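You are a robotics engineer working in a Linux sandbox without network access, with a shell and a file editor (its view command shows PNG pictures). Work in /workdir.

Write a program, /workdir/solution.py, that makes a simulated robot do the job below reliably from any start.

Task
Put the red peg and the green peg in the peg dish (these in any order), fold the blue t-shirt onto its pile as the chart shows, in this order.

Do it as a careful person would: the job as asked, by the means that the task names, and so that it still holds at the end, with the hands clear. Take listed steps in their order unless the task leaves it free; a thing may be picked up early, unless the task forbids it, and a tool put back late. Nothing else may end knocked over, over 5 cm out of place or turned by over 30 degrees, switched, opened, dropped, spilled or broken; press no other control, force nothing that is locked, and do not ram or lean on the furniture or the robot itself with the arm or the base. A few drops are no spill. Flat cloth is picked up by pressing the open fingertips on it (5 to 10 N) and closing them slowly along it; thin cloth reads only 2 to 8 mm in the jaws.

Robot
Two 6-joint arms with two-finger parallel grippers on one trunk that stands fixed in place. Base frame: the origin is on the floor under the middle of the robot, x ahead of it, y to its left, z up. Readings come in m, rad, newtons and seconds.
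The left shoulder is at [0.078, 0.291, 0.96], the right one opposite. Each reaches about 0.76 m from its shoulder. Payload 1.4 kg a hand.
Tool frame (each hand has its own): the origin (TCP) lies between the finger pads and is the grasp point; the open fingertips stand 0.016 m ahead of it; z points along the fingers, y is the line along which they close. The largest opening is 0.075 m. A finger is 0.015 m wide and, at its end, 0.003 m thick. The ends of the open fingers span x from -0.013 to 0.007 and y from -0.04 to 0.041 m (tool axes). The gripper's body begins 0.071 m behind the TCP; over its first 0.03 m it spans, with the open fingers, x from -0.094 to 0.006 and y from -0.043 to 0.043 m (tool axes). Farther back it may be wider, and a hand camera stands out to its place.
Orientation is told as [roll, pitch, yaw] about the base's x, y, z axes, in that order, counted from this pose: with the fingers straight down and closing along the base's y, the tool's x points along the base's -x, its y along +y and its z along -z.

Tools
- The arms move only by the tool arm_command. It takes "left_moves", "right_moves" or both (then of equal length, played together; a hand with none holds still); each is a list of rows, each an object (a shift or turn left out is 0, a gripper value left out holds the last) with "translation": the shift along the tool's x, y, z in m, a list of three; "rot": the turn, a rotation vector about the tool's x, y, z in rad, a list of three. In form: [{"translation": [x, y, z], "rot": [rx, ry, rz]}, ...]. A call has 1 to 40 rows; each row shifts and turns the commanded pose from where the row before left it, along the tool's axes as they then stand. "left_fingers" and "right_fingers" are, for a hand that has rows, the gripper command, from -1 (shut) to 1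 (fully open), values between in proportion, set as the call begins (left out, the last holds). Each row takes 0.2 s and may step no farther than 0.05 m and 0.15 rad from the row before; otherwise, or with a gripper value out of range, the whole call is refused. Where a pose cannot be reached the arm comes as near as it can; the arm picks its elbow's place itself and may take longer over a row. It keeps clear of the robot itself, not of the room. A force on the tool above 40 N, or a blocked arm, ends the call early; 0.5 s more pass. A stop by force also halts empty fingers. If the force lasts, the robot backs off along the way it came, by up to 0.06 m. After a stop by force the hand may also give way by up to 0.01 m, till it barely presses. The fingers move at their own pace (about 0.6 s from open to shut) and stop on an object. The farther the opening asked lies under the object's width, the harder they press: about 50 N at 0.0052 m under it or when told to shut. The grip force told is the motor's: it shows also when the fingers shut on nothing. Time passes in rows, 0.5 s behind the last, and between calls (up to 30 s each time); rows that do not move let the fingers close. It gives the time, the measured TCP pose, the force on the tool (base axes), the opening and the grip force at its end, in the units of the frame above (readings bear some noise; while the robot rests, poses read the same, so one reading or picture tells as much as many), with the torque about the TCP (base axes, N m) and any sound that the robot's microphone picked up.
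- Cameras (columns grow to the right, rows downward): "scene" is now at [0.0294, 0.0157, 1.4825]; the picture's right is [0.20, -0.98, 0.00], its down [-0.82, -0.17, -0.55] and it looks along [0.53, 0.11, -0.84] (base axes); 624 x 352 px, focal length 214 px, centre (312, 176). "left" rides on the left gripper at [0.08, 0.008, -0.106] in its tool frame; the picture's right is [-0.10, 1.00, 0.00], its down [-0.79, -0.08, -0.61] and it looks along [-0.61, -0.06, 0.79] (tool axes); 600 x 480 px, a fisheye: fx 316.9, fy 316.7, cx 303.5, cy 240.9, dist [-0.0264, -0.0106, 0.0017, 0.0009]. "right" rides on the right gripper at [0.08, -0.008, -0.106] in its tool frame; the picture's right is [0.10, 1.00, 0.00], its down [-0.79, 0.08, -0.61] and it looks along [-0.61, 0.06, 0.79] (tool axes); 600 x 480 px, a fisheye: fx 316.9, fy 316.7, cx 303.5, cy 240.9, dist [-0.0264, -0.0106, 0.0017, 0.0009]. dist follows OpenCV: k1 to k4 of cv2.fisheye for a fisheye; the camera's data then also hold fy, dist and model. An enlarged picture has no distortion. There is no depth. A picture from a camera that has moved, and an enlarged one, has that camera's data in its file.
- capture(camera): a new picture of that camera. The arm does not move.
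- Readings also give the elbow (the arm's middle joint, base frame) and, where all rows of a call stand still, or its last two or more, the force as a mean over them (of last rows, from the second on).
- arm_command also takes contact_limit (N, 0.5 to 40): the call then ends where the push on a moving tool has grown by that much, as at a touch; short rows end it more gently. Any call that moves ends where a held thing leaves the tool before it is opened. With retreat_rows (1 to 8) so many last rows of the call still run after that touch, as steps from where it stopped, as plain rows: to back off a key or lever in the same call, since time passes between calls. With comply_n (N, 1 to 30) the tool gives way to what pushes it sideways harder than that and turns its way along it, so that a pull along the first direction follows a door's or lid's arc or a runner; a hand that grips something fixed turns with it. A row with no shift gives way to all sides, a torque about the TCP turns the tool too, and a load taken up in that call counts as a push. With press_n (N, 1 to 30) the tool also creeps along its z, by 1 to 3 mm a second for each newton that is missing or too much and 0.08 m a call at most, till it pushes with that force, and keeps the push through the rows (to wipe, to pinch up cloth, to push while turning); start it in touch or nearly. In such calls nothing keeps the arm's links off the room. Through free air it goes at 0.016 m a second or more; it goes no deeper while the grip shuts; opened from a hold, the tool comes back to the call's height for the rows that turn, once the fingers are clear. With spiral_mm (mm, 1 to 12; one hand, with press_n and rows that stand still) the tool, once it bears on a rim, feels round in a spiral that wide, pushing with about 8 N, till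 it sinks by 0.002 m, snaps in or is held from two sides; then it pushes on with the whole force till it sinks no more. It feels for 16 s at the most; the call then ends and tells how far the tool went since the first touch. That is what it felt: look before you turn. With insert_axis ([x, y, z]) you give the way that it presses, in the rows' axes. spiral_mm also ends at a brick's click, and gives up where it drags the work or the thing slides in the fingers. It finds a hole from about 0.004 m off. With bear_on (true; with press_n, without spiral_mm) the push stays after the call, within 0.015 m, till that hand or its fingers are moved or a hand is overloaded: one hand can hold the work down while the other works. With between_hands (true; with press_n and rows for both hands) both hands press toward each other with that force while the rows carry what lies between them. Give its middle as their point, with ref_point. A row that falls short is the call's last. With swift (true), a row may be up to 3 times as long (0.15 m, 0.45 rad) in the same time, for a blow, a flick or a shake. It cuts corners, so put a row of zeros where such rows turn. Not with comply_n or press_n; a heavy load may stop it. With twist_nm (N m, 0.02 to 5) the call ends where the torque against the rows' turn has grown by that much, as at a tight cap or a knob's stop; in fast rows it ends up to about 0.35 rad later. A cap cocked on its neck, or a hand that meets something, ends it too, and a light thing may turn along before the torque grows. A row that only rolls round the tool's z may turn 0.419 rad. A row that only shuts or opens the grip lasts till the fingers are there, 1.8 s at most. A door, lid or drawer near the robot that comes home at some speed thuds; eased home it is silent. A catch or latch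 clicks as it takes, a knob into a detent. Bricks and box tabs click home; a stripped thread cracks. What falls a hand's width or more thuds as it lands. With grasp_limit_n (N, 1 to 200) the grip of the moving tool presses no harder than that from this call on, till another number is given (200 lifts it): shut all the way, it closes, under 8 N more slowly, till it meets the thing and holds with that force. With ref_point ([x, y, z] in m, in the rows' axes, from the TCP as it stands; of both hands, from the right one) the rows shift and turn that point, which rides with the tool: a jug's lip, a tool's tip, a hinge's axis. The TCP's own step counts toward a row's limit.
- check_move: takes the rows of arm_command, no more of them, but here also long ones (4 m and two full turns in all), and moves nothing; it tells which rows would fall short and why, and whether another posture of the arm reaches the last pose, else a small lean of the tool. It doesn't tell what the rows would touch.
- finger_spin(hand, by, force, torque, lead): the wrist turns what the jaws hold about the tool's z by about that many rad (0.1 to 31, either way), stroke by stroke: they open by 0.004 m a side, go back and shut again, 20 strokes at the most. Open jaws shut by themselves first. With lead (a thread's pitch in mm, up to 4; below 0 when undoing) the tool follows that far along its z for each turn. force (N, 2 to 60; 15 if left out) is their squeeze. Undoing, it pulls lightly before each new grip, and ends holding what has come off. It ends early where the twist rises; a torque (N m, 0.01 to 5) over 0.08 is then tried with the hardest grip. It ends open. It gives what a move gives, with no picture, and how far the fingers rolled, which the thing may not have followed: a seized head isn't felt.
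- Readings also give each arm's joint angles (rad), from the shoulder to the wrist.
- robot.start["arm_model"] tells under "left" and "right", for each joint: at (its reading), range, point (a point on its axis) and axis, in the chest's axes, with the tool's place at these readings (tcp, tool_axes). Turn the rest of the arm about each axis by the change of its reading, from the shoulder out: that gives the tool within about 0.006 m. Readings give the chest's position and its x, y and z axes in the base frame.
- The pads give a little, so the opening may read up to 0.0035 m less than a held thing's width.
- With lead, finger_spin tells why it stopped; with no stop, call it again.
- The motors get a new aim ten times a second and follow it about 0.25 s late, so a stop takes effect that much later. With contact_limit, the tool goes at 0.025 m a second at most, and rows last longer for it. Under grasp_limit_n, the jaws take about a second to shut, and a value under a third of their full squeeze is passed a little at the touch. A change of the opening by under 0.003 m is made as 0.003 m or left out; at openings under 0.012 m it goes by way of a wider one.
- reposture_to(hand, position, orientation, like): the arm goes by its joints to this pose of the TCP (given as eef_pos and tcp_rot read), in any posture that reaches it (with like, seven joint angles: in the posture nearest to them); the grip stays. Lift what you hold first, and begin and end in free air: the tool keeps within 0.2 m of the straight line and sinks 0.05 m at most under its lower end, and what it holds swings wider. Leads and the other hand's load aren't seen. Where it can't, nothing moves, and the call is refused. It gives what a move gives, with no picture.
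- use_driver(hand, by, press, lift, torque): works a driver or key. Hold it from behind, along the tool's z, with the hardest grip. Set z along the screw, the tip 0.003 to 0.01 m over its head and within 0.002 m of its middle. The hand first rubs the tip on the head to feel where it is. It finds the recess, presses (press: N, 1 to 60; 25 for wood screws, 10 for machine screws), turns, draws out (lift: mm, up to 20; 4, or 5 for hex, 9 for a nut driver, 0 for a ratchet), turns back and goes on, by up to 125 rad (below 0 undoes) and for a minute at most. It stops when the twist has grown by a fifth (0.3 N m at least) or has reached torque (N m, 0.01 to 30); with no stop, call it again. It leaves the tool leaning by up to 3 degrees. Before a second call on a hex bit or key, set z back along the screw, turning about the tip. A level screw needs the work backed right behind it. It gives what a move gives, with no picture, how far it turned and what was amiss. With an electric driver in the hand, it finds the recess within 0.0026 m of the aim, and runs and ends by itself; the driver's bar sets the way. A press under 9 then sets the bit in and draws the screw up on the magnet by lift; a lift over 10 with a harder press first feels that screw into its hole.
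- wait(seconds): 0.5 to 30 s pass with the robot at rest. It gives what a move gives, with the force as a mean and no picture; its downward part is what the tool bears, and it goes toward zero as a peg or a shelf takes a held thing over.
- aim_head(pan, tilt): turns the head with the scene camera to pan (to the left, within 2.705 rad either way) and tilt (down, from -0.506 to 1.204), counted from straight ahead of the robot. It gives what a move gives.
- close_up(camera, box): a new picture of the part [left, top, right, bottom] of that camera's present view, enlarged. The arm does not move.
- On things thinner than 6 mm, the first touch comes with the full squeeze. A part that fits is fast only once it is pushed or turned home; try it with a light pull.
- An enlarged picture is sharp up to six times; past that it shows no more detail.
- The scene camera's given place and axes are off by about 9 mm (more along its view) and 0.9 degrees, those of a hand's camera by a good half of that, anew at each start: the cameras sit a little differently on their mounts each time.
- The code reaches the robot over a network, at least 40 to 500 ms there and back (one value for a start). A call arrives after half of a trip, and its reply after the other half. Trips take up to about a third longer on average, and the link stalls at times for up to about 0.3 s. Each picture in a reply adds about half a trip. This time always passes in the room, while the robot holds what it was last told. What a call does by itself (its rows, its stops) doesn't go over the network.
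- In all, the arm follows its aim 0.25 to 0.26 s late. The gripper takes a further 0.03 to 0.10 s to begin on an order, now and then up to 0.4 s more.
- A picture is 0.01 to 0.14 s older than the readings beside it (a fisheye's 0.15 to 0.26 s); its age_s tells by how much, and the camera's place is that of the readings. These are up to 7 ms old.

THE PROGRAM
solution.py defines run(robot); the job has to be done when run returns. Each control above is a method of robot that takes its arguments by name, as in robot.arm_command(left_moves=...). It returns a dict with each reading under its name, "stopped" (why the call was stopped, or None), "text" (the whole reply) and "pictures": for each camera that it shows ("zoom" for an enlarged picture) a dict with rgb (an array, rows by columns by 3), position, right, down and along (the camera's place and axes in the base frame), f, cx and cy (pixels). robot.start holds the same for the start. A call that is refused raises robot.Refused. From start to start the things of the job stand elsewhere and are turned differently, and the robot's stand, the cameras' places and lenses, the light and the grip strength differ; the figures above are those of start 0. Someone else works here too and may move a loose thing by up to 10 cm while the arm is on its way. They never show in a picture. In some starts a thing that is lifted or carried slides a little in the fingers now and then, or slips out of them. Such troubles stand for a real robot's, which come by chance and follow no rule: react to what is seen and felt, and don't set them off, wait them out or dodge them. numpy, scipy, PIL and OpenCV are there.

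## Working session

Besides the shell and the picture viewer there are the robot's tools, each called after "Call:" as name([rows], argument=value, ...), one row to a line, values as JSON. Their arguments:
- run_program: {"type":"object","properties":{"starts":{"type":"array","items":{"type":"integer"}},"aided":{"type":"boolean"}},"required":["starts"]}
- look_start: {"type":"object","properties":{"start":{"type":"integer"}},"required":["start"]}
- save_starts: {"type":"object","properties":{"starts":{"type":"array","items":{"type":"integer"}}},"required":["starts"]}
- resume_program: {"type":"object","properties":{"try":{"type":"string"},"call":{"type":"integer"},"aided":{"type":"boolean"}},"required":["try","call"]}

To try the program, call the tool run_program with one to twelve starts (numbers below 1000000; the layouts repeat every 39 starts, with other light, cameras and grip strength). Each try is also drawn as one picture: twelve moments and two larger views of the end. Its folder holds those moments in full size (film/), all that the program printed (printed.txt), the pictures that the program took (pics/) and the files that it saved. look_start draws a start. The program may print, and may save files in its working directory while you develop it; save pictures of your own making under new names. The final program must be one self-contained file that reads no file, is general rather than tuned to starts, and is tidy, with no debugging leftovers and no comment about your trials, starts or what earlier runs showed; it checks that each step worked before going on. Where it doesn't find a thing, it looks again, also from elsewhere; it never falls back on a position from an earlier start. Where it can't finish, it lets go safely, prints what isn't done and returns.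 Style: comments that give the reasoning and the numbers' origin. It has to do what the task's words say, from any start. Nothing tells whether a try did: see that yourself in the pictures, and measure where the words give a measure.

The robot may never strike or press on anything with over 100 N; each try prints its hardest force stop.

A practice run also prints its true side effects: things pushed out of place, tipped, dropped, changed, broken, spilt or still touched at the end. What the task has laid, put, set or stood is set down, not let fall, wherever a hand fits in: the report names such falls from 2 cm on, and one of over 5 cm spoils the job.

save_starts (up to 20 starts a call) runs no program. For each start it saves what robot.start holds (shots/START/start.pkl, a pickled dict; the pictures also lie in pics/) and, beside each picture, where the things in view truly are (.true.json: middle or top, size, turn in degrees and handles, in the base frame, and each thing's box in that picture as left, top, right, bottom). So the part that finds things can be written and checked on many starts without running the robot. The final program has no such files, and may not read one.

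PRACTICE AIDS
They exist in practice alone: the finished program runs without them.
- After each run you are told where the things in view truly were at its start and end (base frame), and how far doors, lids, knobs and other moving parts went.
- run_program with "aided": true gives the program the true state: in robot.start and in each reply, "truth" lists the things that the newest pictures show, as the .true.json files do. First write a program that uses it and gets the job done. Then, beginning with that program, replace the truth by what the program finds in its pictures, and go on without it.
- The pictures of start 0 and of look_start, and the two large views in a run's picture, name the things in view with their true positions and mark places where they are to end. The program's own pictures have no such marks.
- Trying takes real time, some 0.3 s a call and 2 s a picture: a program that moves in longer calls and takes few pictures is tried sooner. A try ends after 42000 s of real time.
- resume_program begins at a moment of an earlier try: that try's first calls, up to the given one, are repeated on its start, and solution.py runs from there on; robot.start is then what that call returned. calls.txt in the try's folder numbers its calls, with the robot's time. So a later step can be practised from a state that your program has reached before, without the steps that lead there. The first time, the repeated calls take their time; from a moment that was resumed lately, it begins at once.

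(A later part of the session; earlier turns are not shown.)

```bash
cd /workdir; cat p/h_fold.py; cat e.py
```

```text
# ---------------------------------------------------------------- spreading and folding the shirt
# The shirt is worked on lying sideways: "out" runs across it, away from the robot, "along" to the left.
HALF_BODY, SHIRT_LENGTH, HALF_SPAN = 0.15, 0.43, 0.245
FOLDED_WIDTH, FOLDED_LENGTH = 0.186, 0.222     # between the chart's size and that of the pile
HEM_HOLD, SLEEVE_HOLD = 0.127, 0.17            # how far from the middle line the fingertips hold a side


class Stage:
    """The place on the table where the shirt is spread: within both hands' reach, and clear of things."""

    def __init__(self, table):
        x, y, turn = (a.ravel() for a in np.meshgrid(
            np.arange(0.25, 0.6, 0.01), np.arange(-0.36, 0.36, 0.015), np.arange(-1.0, 0.55, 0.1)))
        middle, out = np.stack([x, y], -1)[:, None], heading(turn)[:, None]

        def spots(outs, alongs):
            outs, alongs = (a.reshape(-1, 1) for a in np.meshgrid(outs, alongs))
            return middle + outs * out + alongs * across(out)

        def excess(values):
            return np.maximum(values, 0).max(1)

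        covered = spots([-0.1, 0, 0.1, 0.2, 0.28], np.linspace(-0.23, 0.23, 5))
        cost = (3 * excess(0.025 - sample(distance_to(table.pile | table.chart), covered))
                + 3 * excess(0.01 - sample(table.depth, covered))
                + 2 * excess(0.02 - sample(distance_to(table.dish), covered))
                + 2 * excess(0.27 - spots([-0.11], [-0.18, 0.18])[..., 0]) + 0.02 * turn ** 2)
        for hand in BOTH:
            corners = np.hstack([spots([0.137], [0.197 * SIDE[hand]]), spots([0.18], [0.14 * SIDE[hand]])])
            beyond = excess(length(corners - WAIST[hand, :2]) - 0.48)
            cost += 6 * beyond ** 2
        best = np.argmin(cost)
        self.middle, self.out, self.along = middle[best, 0], out[best, 0], across(out[best, 0])
        note('stage', self.middle, turn[best], 'cost', cost[best])  #dev

    def at(self, out, along=0.0):
        return self.middle + out * self.out + along * self.along


def find_shirt(body, table, near, height=0.003):
    """An enlarged picture round a point, and the map of the shirt that lies there."""
    view = body.scene(near + np.array([[-0.22, -0.36], [0.3, 0.36], [-0.22, 0.36], [0.3, -0.36]]))
    found = parts(cloth_map(view, TABLE + height) & ~grown(table.pile, 0.012), 0.004)
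    if not found:
        raise Slip('the shirt is not where it was laid')
    return view, min(found, key=lambda part: length(MAP_POINTS[part] - near).min())


def trail(body, table, stage, hand):
    """Hang the shirt from one hand and draw its lowest end out on the table. Returns its length."""
    side, start = SIDE[hand], body.pose(hand)[0]
    carry(body, {hand: [at_height(start, max(start[2], TABLE + 0.2)),
                        at_height(stage.at(0.04, -0.08 * side), TABLE + LONGEST + 0.03)]}, speed=0.45)
    hung = hanging_length(body, table, body.tip(hand))
    carry(body, {hand: [at_height(stage.at(0.04, -0.05 * side), TABLE + hung),
                        at_height(stage.at(0.0, 0.33 * side), TABLE + max(hung - 0.27, 0.1))]})
    return hung


def take_a_side(body, table, stage):
    """From any heap, get a hem corner into one hand and the sleeve of that side into the other.

    The lowest end of a hanging shirt is a corner, and the lowest end under a corner is the one
    across from it. Under that diagonal hangs the other sleeve, nearer to the hem corner's hand.
    Returns the hand that has the sleeve.
    """
    table.survey()
    cloth = find_shirt(body, table, MAP_POINTS[table.shirt].mean(0))[1]
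    border, centre = outline(grown(grown(cloth, -0.008), 0.008)), MAP_POINTS[cloth].mean(0)
    reach = length(border[:, None] - WAIST[:, :2])
    best = np.argmax(length(border - centre) - 2 * np.maximum(reach.min(1) - 0.53, 0)
                     - 2 * np.maximum(0.03 - sample(table.depth, border), 0))
    hand = int(np.argmin(reach[best]))
    pinch(body, cloth, {hand: (within(cloth, border[best]), bearing(border[best] - centre), np.pi / 2)})
    for last in (False, False, True):
        hung = trail(body, table, stage, hand)
        cloth = find_shirt(body, table, stage.middle)[1]
        tip = farthest(cloth, -SIDE[hand] * stage.along)
        pinch(body, cloth, {1 - hand: (within(cloth, tip), bearing(stage.out), 1.2)})
        if hung > 0.46 or last:
            break
        let_go(body, [hand])
        body.park([hand])
        hand = 1 - hand
    spread = hang_out(body, stage.at(0.2), stage.along, TABLE + 0.34, LONGEST)
    hung = hanging_length(body, table, (body.tip(LEFT) + body.tip(RIGHT)) / 2)
    stops = [holding(stage.at(out), stage.along, spread, TABLE + height)
             for out, height in ((0.18, hung), (-0.08, 0.08))]
    carry(body, {hand: [stop[hand] for stop in stops] for hand in BOTH})
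    tip = farthest(find_shirt(body, table, stage.middle)[1], stage.out)
    hand = int(np.argmax([length(body.tip(hand)[:2] - tip) for hand in BOTH]))
    carry(body, {hand: [at_height(stage.at(-0.05, 0.16 * SIDE[hand]), TABLE + 0.05)]})
    body.fingers([hand], PINCH_OPENING)
    body.park([hand])
    cloth = find_shirt(body, table, stage.middle)[1]
    tip = farthest(cloth & (length(MAP_POINTS - tip) < 0.13), unit(stage.out + 0.6 * SIDE[hand] * stage.along))
    pinch(body, cloth, {hand: (within(cloth, tip), bearing(stage.out), np.pi / 2)})
    return hand


def faces_robot(body):
    """Whether the head sees the print of the shirt that hangs between the hands."""
    view, shares = body.scene(), np.linspace(0, 1, 100)[:, None]
    line = body.tip(LEFT) + shares * (body.tip(RIGHT) - body.tip(LEFT))
    pixels = view.pixels(line - np.linspace(0.03, 0.27, 70)[:, None, None] * UP)
    columns, rows = np.moveaxis(np.clip(pixels, 0, np.array(view.blue.shape[::-1]) - 1).astype(int), -1, 0)
    note('print share', view.sun[rows, columns].mean())  #dev
    return view.sun[rows, columns].mean() > 0.003


def lay_out(body, table, stage, sleeve_hand, beyond):
    """Lay the shirt down toward the robot, held by one side; the face to the robot goes down.

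    If that is the print, and it is known how far each hand holds it beyond the side seam, they
    also fold that side back over the shirt. Returns whether they did.
    """
    spread = hang_out(body, stage.at(0.255), stage.along, TABLE + 0.43, 0.38)
    look(body, 'hung')  #dev
    folding = beyond is not None and faces_robot(body)
    fold, tracks, alongs = -FOLDED_WIDTH / 2, {}, SIDE * spread / 2 - 0.025 * SIDE[sleeve_hand]
    for hand in BOTH:
        hold = HALF_BODY - 0.01 + beyond[hand] if beyond else SLEEVE_HOLD if hand == sleeve_hand else HEM_HOLD
        # The hands run ahead of the cloth at first, so that its far tips are drawn out flat.
        way = [(0.255, 0.255 + hold), (0.23, 0.215 + hold), (-0.02, 0.07 + hold), (fold - 0.01, hold + fold + 0.01)]
        if not folding:
            way.append((fold - 0.02, 0.015))
        tracks[hand] = [at_height(stage.at(out, alongs[hand]), TABLE + TIP + height) for out, height in way]
    carry(body, tracks, speed=0.3)
    if folding:
        edge, out, seen = straight_side(find_shirt(body, table, stage.middle)[1], stage.out)
        note('far seam', (edge - stage.middle) @ stage.out, np.degrees(bearing(out) - bearing(stage.out)), 'seen', seen)  #dev
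        if seen < 0.05 or (edge - stage.middle) @ stage.out < 0.07:
            edge, out = stage.at(0.137), stage.out
        spots = {}
        for hand in BOTH:
            tip = body.tip(hand)
            short = ((edge + np.median(body.offsets[hand], 0) - tip[:2]) @ out - FOLDED_WIDTH + beyond[hand]
                     - NEAR_LOOP[int(hand == sleeve_hand)])
            spots[hand], tracks[hand] = tip[:2] + short * out, [at_height(tip[:2] + 0.8 * short * out, TABLE + 0.05)]
            note('near fold', hand, 'beyond', beyond[hand], 'short', short, 'edge', (edge - stage.middle) @ out)  #dev
        carry(body, tracks, speed=0.15)
        carry(body, {hand: [at_height(spot, TABLE + TIP + 0.012)] for hand, spot in spots.items()}, speed=0.15)
        look(body, 'down')  #dev
    let_go(body, BOTH)
    body.park()
    return folding


def far_corners(cloth, out, sleeve_hand):
    """Picks for the far hem corner and the top of the far sleeve, or None if they do not show."""
    up = SIDE[sleeve_hand] * across(out)
    hem = within(cloth, farthest(cloth, unit(out - 0.8 * up)) + 0.015 * up, 0.0)
    sleeve = within(cloth, farthest(cloth, unit(out + 0.4 * up)) - 0.03 * out + 0.02 * up, 0.012)
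    note('corners apart', length(hem - sleeve), 'area', area(cloth))  #dev
    if not (area(cloth) > 0.06 and 0.24 < length(hem - sleeve) < 0.42):
        return None
    return {1 - sleeve_hand: (within(cloth, hem + 0.01 * up, 0.0), bearing(up), 0.7), sleeve_hand: (sleeve, bearing(out), np.pi / 2)}


class Spread:
    """The shirt as it lies with its near side folded in, measured from that fold and the hem."""

    def __init__(self, cloth, stage, sleeve_hand):
        fold, near, straight = straight_side(cloth, -stage.out)
        self.cloth, self.out, self.sleeve_hand = cloth, -near, sleeve_hand
        self.up = SIDE[sleeve_hand] * across(self.out)
        hem, down, _ = straight_side(cloth, -self.up)
        self.origin = fold + ((hem - fold) @ self.up) * self.up
        out, up = ((MAP_POINTS[cloth] - self.origin) @ axis for axis in (self.out, self.up))
        widths = [out[np.abs(up - place) < CELL].max(initial=0) for place in (0.03, 0.2)]
        self.neat = (abs(up.max() - SHIRT_LENGTH) < 0.04 and out.max() - widths[1] > 0.03
                     and all(abs(width - HALF_BODY - FOLDED_WIDTH / 2) < 0.035 for width in widths))
        note('spread: area', area(cloth), 'length', up.max(), 'span', out.max(), 'widths', np.array(widths), 'straight', straight, 'neat', self.neat, 'hem skew', np.degrees(np.arcsin(down @ self.out)))  #dev


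def fold_far_side(body, shirt):
    corner = farthest(shirt.cloth, unit(shirt.out - shirt.up))
    tip = farthest(shirt.cloth, shirt.out)
    picks = {1 - shirt.sleeve_hand: (corner + 0.022 * shirt.up - HEM_INSET * shirt.out, bearing(shirt.out), 0.4),
             shirt.sleeve_hand: (within(shirt.cloth, tip, 0.02), bearing(shirt.up), 1.0)}
    tracks, turns = {}, {}
    for hand, point in pinch(body, shirt.cloth, picks).items():
        way = 2 * ((point - shirt.origin) @ shirt.out - FOLDED_WIDTH) - LOOP[int(hand == shirt.sleeve_hand)]
        note('far way', hand, way)  #dev
        start, rise = body.tip(hand)[:2], np.clip(0.35 * way, 0.04, 0.1)
        turns[hand] = leaned(body.pinched[hand], -shirt.out, FLAP_LEAN)
        tracks[hand] = [at_height(start - share * way * shirt.out, TABLE + 0.005 + low * 0.012 + high * rise) - TIP * turns[hand][:, 2]
                        for share, low, high in ((0.04, 0, 0.5), (0.16, 0, 0.9), (0.4, 0, 1), (0.7, 0.3, 0.95), (0.92, 0.7, 0.5), (1, 1, 0))]
    carry(body, tracks, turns, speed=0.2, twist=0.03)
    look(body, 'down')  #dev
    let_go(body, BOTH)
    body.park()


def fold_in_half(body, cloth, up, hem, collar):
    """Hang the strip up by its shoulders, lay it down from the hem on, and half way turn back.

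    That leaves the collar on top, over the hem at the given point and pointing the given way.
    """
    middle, up, wide, long = box_of(cloth, up)
    note('strip', wide, long, np.array([np.ptp((MAP_POINTS[cloth] - middle)[np.abs((MAP_POINTS[cloth] - middle) @ up - a) < CELL] @ across(up)) for a in (-0.18, -0.09, 0, 0.09, 0.17)]))  #dev
    turn, points, picks = wrap(bearing(-collar) - bearing(up)), MAP_POINTS[cloth] - middle, {}
    chest = points[np.abs(points @ up - (long / 2 - 0.05)) < 0.012] @ across(up)
    for hand, edge in zip(BOTH, np.percentile(chest, [1, 99])):
        aside = edge + SIDE[hand] * SHOULDER_IN
        top = np.max(points[np.abs(points @ across(up) - aside) < CELL] @ up)
        picks[hand] = (middle + aside * across(up) + (top - SHOULDER_DOWN) * up, bearing(up) - SIDE[hand] * 0.7, 0.3)
    points = pinch(body, cloth, picks, SHOULDER_OPENING, spin=SIDE * turn)
    hung = np.mean([(point - middle) @ up for point in points.values()]) + long / 2 - 0.015
    starts = np.array([body.tip(hand)[:2] for hand in BOTH])
    spread, first = length(starts[LEFT] - starts[RIGHT]) + 0.005, starts.mean(0)
    note('shoulders', spread, 'hung', hung)  #dev

    def lead(way, speed):
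        """Rows of middle, height of the fingertips, share of the turn, and trailing lean."""
        knots = np.linspace(0, len(way), 4 * len(way) + 1)[1:]
        x, y, height, share, lean = (np.interp(knots, np.arange(len(way) + 1), a) for a in np.transpose([lead.last, *way]))
        lead.last, tracks, turns = way[-1], {}, {}
        for hand in BOTH:
            turns[hand] = np.array([leaned(turned(body.pinched[hand], k * turn), collar, a) for k, a in zip(share, lean)])
            spot = np.stack([x, y], -1) - SIDE[hand] * spread / 2 * across(heading(bearing(up) + share * turn))
            tracks[hand] = at_height(spot + np.outer(share, np.median(body.offsets[hand], 0)), TABLE + height) - TIP * turns[hand][..., 2]
        body.lead(tracks, 0.02, turns, speed=speed)
        check_hold(body, BOTH)

    lead.last = (*first, 0.005, 0, 0)
    lead([(*first - 0.02 * up, 0.09, 0, 0), (*first - 0.14 * up, 0.26, 0.1, 0), (*first - 0.25 * up, hung + 0.02, 0.4, 0),
          (*hem + 0.04 * collar, hung + 0.03, 1, 0)], 0.24)
    look(body, 'strip hung'); peek(body, BOTH)  #dev
    half = hung / 2 + 0.01
    lead([(*hem + 0.02 * collar, hung - 0.01, 1, 0), (*hem - (half + 0.03) * collar, hung - half + 0.01, 1, 0)], 0.2)
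    look(body, 'half down'); peek(body, BOTH)  #dev
    lead([(*hem - 0.12 * collar, 0.13, 1, 0.3 * HALF_LEAN), (*hem - 0.045 * collar, 0.07, 1, 0.8 * HALF_LEAN), (*hem - NECK_END * collar, 0.03, 1, HALF_LEAN)], 0.2)
    look(body, 'down'); peek(body, BOTH)  #dev
    body.fingers(BOTH, 0.025)
    body.lead({hand: [body.pose(hand)[0] + at_height(0.03 * collar, 0.02), body.pose(hand)[0] + at_height(0.04 * collar, 0.06)] for hand in BOTH}, 0.02)
    peek(body, BOTH)  #dev
    body.park()


def find_print(view, z, region):
    """Where the sun of a face-up shirt is, and the direction from the waves under it to the collar."""
    yellow, blue, light = view.on_level(z, view.sun, view.blue, view.light)
    suns = parts(grown(yellow & region, -0.004), 0.0002)
    if not suns:
        return None
    sun = MAP_POINTS[suns[0]].mean(0)
    white = ~blue & ~yellow & (light > np.log(110)) & (np.abs(length(MAP_POINTS - sun) - 0.07) < 0.022)
    waves = MAP_POINTS[white & grown(cloth_map(view, z), -0.006)]
    return (sun, unit(sun - waves.mean(0))) if len(waves) > 30 else None


# A folded shirt that is drawn by the middle of a side follows like a trailer with its axle this far behind.
TOW_BAR = 0.15


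def tow_path(table, start, start_way, end, end_way):
    """Places and directions of a grip that tows the shirt to the pile, on a cubic curve of its axle."""
    first, last = (a.reshape(-1, 1, 1) for a in np.meshgrid(*[np.geomspace(0.008, 0.4, 12)] * 2))
    t = (0.5 - 0.5 * np.cos(np.linspace(0, np.pi, 160)))[:, None]
    a, d = start - TOW_BAR * start_way, end - TOW_BAR * end_way
    b, c = a + first * start_way, d - last * end_way
    axle = (1 - t) ** 3 * a + 3 * t * (1 - t) * ((1 - t) * b + t * c) + t ** 3 * d
    way = unit((1 - t) ** 2 * (b - a) + 2 * t * (1 - t) * (c - b) + t ** 2 * (d - c))
    grip, middle, turning = axle + TOW_BAR * way, axle + TOW_BAR / 2 * way, length(np.diff(way, axis=1))
    to_pile = sample(distance_to(table.pile), middle)
    faults = np.max([length(grip - WAIST[RIGHT, :2]) - max(0.55, length(end - WAIST[RIGHT, :2])), 0.26 - grip[..., 0],
                     0.06 - sample(table.depth, middle),
                     0.14 - sample(distance_to(table.dish | table.chart), middle)], 0)
    cost = (np.sum(turning * (1 + 2 * (to_pile[:, 1:] < 0.11)), 1) + 30 * np.maximum(faults, 0).max(1)
            + 100 * np.maximum(faults, 0).mean(1))
    best = np.argmin(cost)
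    travel = np.r_[0, np.cumsum(length(np.diff(grip[best], axis=0)))]
    keep = np.searchsorted(travel, np.linspace(0, travel[-1] - 1e-9, int(travel[-1] / 0.03) + 2))
    note('tow cost', cost[best], 'fault', faults[best].max(), 'travel', travel[-1], 'tangents', first[best, 0, 0], last[best, 0, 0])  #dev
    return grip[best, keep], np.unwrap(bearing(way[best]))[keep]


def tow(body, hand, points, angles, heights):
    """Draw the held shirt along, turning the hand with it."""
    axes = np.array([turned(body.pinched[hand], angle - angles[0]) for angle in angles])
    body.lead({hand: at_height(points, heights) - TIP * axes[..., 2]}, 0.03, {hand: axes}, speed=0.15)
    check_hold(body, [hand])


def put_on_pile(body, table, near, up):
    """Draw the folded shirt by its right side up onto the pile."""
    around = grown(table.pile, 0.04)
    view = body.scene(MAP_POINTS[around][::50])
    sun, collar = find_print(view, PILE_TOP - 0.003, around)
    collar = box_of(cloth_map(view, PILE_TOP - 0.012) & around, collar)[1]
    for _ in range(4):
        cloth = find_shirt(body, table, near, 0.015)[1]
        middle, up, wide, long = box_of(cloth, up)
        note('package', middle, np.degrees(bearing(up)), wide, long, 'fill', area(cloth) / wide / long)  #dev
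        start = middle - (wide / 2 - SIDE_INSET) * across(up)
        end = sun + 0.008 * collar - (wide / 2 - SIDE_INSET - SIDE_SHORT) * across(collar)
        points, angles = tow_path(table, start, -across(up), end, -across(collar))
        reach = length(points[:, None] - WAIST[:, :2])
        hand = RIGHT if reach[0, RIGHT] < max(0.54, reach[0, LEFT]) else LEFT
        if hand == LEFT:
            stop = np.argmax((reach[:, LEFT] > 0.56) | (reach[:, RIGHT] < 0.47) | (sample(distance_to(table.pile), points) < 0.06))
            points, angles = points[:stop + 1], angles[:stop + 1]
        spin = SIDE[hand] * (angles[-1] - angles[0] - np.diff(bearing(points[[0, -1]] - WAIST[hand, :2]))[0])
        shift = np.zeros(2)
        if hand == RIGHT:
            # The hand looks at the pile from where it will let go, since its error changes with the posture.
            pose = grips(body.room, hand, at_height(end, PILE_TOP + 0.08), angles[-1], 0.0, 0.7, -spin)[1][0]
            body.transit({hand: pose}, opening=SIDE_OPENING)
            seen = find_print(body.hand_view(hand), PILE_TOP - 0.003, around)
            shift = seen[0] - sun if seen else np.median(body.offsets[hand], 0)
            note('pile shift', shift, 'sun', sun, np.degrees(bearing(collar)))  #dev
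        pinch(body, cloth, {hand: (start, angles[0], 0.2)}, SIDE_OPENING, spin=(spin, spin), lean=SIDE_LEAN, force=SIDE_FORCE)
        note('side reads', body.opening(hand))  #dev
        to_pile = sample(distance_to(table.pile), points)
        heights = np.interp(np.minimum.accumulate(to_pile), [0.01, 0.1], [PILE_TOP + TOW_HIGH, TABLE + 0.03])
        heights[-2:] = np.array([0.028, 0.012]) + (PILE_TOP if hand == RIGHT else TABLE)
        points = points + np.linspace(body.offsets[hand][-1], shift if hand == RIGHT else body.offsets[hand][-1], len(points))
        body.room.blocks.pop('pile')
        split = int(np.argmax(to_pile < 0.0)) if hand == RIGHT else 0  #dev
        if split:  #dev
            tow(body, hand, points[:split], angles[:split], heights[:split]); look(body, 'towing'); body.pinched[hand] = turned(body.pinched[hand], angles[split] - angles[0])  #dev
        tow(body, hand, points[split:], angles[split:], heights[split:])
        look(body, 'towed'); peek(body, [hand])  #dev
        let_go(body, [hand], SIDE_OPENING)
        body.room.put('pile', table.pile, PILE_TOP + 0.03 * (hand == RIGHT))
        body.park()
        if hand == RIGHT:
            return
        up, near = heading(angles[-1] + np.pi / 2), points[-1]


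def fold_shirt(body, table):
    stage, sleeve_hand = Stage(table), None
    sleeve_hand = globals().get('KNOWN')  #dev
    for _ in range(ROUNDS):
        try:
            picks = None
            if sleeve_hand is not None:
                cloth = find_shirt(body, table, stage.middle)[1]
                picks = far_corners(cloth, stage.out, sleeve_hand)
            if picks:
                seam, out, _ = straight_side(cloth, stage.out)
                beyond = {hand: np.clip((point - seam) @ out, -0.03, 0.06) for hand, point in pinch(body, cloth, picks).items()}
            else:
                sleeve_hand, beyond = take_a_side(body, table, stage), None
            if not lay_out(body, table, stage, sleeve_hand, beyond):
                continue
            shirt = Spread(find_shirt(body, table, stage.middle, 0.005)[1], stage, sleeve_hand)
            if shirt.neat or GO_ON:
                fold_far_side(body, shirt)
                hem, collar = np.array(HEM_AT), heading(COLLAR)
                fold_in_half(body, find_shirt(body, table, stage.middle, 0.01)[1], shirt.up, hem, collar)
                put_on_pile(body, table, hem - 0.1 * collar, collar)
                body.scene(MAP_POINTS[grown(table.pile, 0.06)][::50])
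                return
        except Slip as slip:
            note('SLIP', slip)  #dev
            held = [hand for hand in BOTH if 0.001 < body.opening(hand) < 0.03 and body.tip(hand)[2] > TABLE + 0.03]
            if held:
                carry(body, {hand: [at_height(stage.at(0.1, 0.08 * SIDE[hand]), max(body.tip(hand)[2], TABLE + 0.1)),
                                    at_height(stage.at(0.0, 0.15 * SIDE[hand]), TABLE + 0.06)] for hand in held})
            let_go(body, BOTH)
            body.park()
    raise Trouble('the shirt is not folded')
ROUNDS, GO_ON, PEEK, CAP = 1, True, True, 120
HEM_INSET, LOOP, NEAR_LOOP, FLAP_LEAN = 0.017, (0.028, 0.015), (0.012, 0.02), 0.3
SHOULDER_IN, SHOULDER_DOWN, SHOULDER_OPENING, NECK_END, HALF_LEAN = 0.017, 0.02, 0.048, 0.015, 0.4
HEM_AT, COLLAR = (0.495, 0.04), 0.7
KNOWN = RIGHT
def pile_pose(body, table):
    around = grown(table.pile, 0.04)
    view = body.scene(MAP_POINTS[around][::50])
    sun, collar = find_print(view, PILE_TOP - 0.003, around)
    collar = box_of(cloth_map(view, PILE_TOP - 0.012) & around, collar)[1]
    return sun, collar, around
def on_pile(body, table, tag):
    body.scene(MAP_POINTS[grown(table.pile, 0.07)][::50]); tell(body, tag)
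def slide(body, hand, point, level, shift, turn, opening, force):
    pose = grips(body.room, hand, at_height(point, level), 0.0, np.pi / 2, 0.3, SIDE[hand] * turn)[1][0]
    body.transit({hand: shifted(hand, pose, 0.06 * UP)}, opening=opening)
    tcp, axes, _ = forward(hand, pose)
    body.press({hand: tcp}, force); peek(body, [hand])
    q = body.joints(); tip, axes = body.tip(hand), body.pose(hand)[1]; path = [q.copy()]
    for k in np.linspace(0, 1, 7)[1:]:
        a = turned(axes, k * turn); q[hand] = pressing(hand, inverse(hand, tip + at_height(k * shift, 0.0) - TIP * a[:, 2], a), force); path.append(q.copy())
    if length(shift) + abs(turn) > 0: body.play(path, [hand], 0.05); peek(body, [hand])
    body.lead({hand: [body.pose(hand)[0] + 0.06 * UP]}); peek(body, [hand])
def put_on_pile(body, table, near, up):
    hand, BAR = RIGHT, 0.18
    sun, collar, around = pile_pose(body, table)
    cloth = find_shirt(body, table, near, 0.015)[1]
    middle, up, wide, long = box_of(cloth, up)
    note('package', middle, np.degrees(bearing(up)), wide, long, 'fill', area(cloth) / wide / long)
    way = unit(-up * long - across(up) * wide)
    start = farthest(cloth, unit(-up - across(up))) - 0.019 * way
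    own = np.array([(start - middle) @ up, (start - middle) @ across(up)]); way = unit(start - middle)
    end = sun + 0.008 * collar + own[0] * collar + own[1] * across(collar); end_way = unit(end - sun - 0.008 * collar)
    axle = end - BAR * end_way; aim = unit(axle - (start - BAR * way))
    points = list(np.linspace(start, axle + BAR * aim, 14)); a = start - BAR * way; angles = []
    for p in points:
        w = unit(p - a); a = p - BAR * w; angles.append(bearing(w))
    swing = angles[-1] + np.linspace(0, wrap(bearing(end_way) - angles[-1]), 10)[1:]
    points = np.vstack([points, axle + BAR * heading(swing)]); angles = np.r_[angles, swing]
    note('tow', start, own, np.degrees(angles[[0, 13, -1]]), points[13], points[-1])
    spin = SIDE[hand] * (angles[-1] - angles[0] - np.diff(bearing(points[[0, -1]] - WAIST[hand, :2]))[0])
    pose = grips(body.room, hand, at_height(sun, PILE_TOP + 0.1), angles[-1], 0.0, 0.7, -spin)[1][0]
    body.transit({hand: pose}, opening=0.046)
    seen = find_print(body.hand_view(hand), PILE_TOP - 0.003, around)
    shift = seen[0] - sun if seen else np.median(body.offsets[hand], 0)
    note('pile shift', shift, 'sun', sun, np.degrees(bearing(collar)))
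    pinch(body, cloth, {hand: (start, angles[0], 0.15)}, 0.046, spin=(spin, spin), lean=0.18, force=8.0)
    note('corner reads', body.opening(hand))
    to_pile = sample(distance_to(table.pile), points)
    heights = np.interp(np.minimum.accumulate(to_pile), [0.015, 0.1], [PILE_TOP + 0.025, TABLE + 0.025]); heights[0] = TABLE + 0.02
    heights[12:] = PILE_TOP + 0.016; heights[-1] = PILE_TOP + 0.008
    points = points + np.linspace(body.offsets[hand][-1], shift, len(points))
    body.room.blocks.pop('pile'); first = body.pinched[hand]
    for a, b in ((0, 8), (8, 14), (14, 19), (19, 23)):
        body.pinched[hand] = turned(first, angles[a] - angles[0])
        tow(body, hand, points[a:b], angles[a:b], heights[a:b]); on_pile(body, table, 'towing')
        if b in (8, 23): peek(body, [hand])
    let_go(body, [hand], 0.046)
    body.room.put('pile', table.pile, PILE_TOP - 0.03); body.park(); on_pile(body, table, 'let go')
    slide(body, hand, sun + 0.008 * collar + shift, PILE_TOP + 0.008, 0.02 * collar, -0.35, 0.06, 5.0); body.park(); on_pile(body, table, 'slid')
    slide(body, hand, sun + 0.028 * collar + shift, PILE_TOP + 0.008, -0.02 * collar, 0.35, 0.06, 9.0); body.park(); on_pile(body, table, 'slid back')
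def main(robot):
    if "EMU" in globals():
        for k, p in enumerate(EMU.pegs): p[0][:2] = np.array(EMU.L['dish'][:2]) + [0, 0.04 * k - 0.02]
    body = resumed(robot); table = Table(body)
    if "EMU" in globals():
        st = Stage(table); EMU.cl.place(st.at(0.01), bearing(SIDE[KNOWN] * st.along), False); EMU.cl.settle(0.2)
    fold_shirt(body, table); note('ALL DONE')
```

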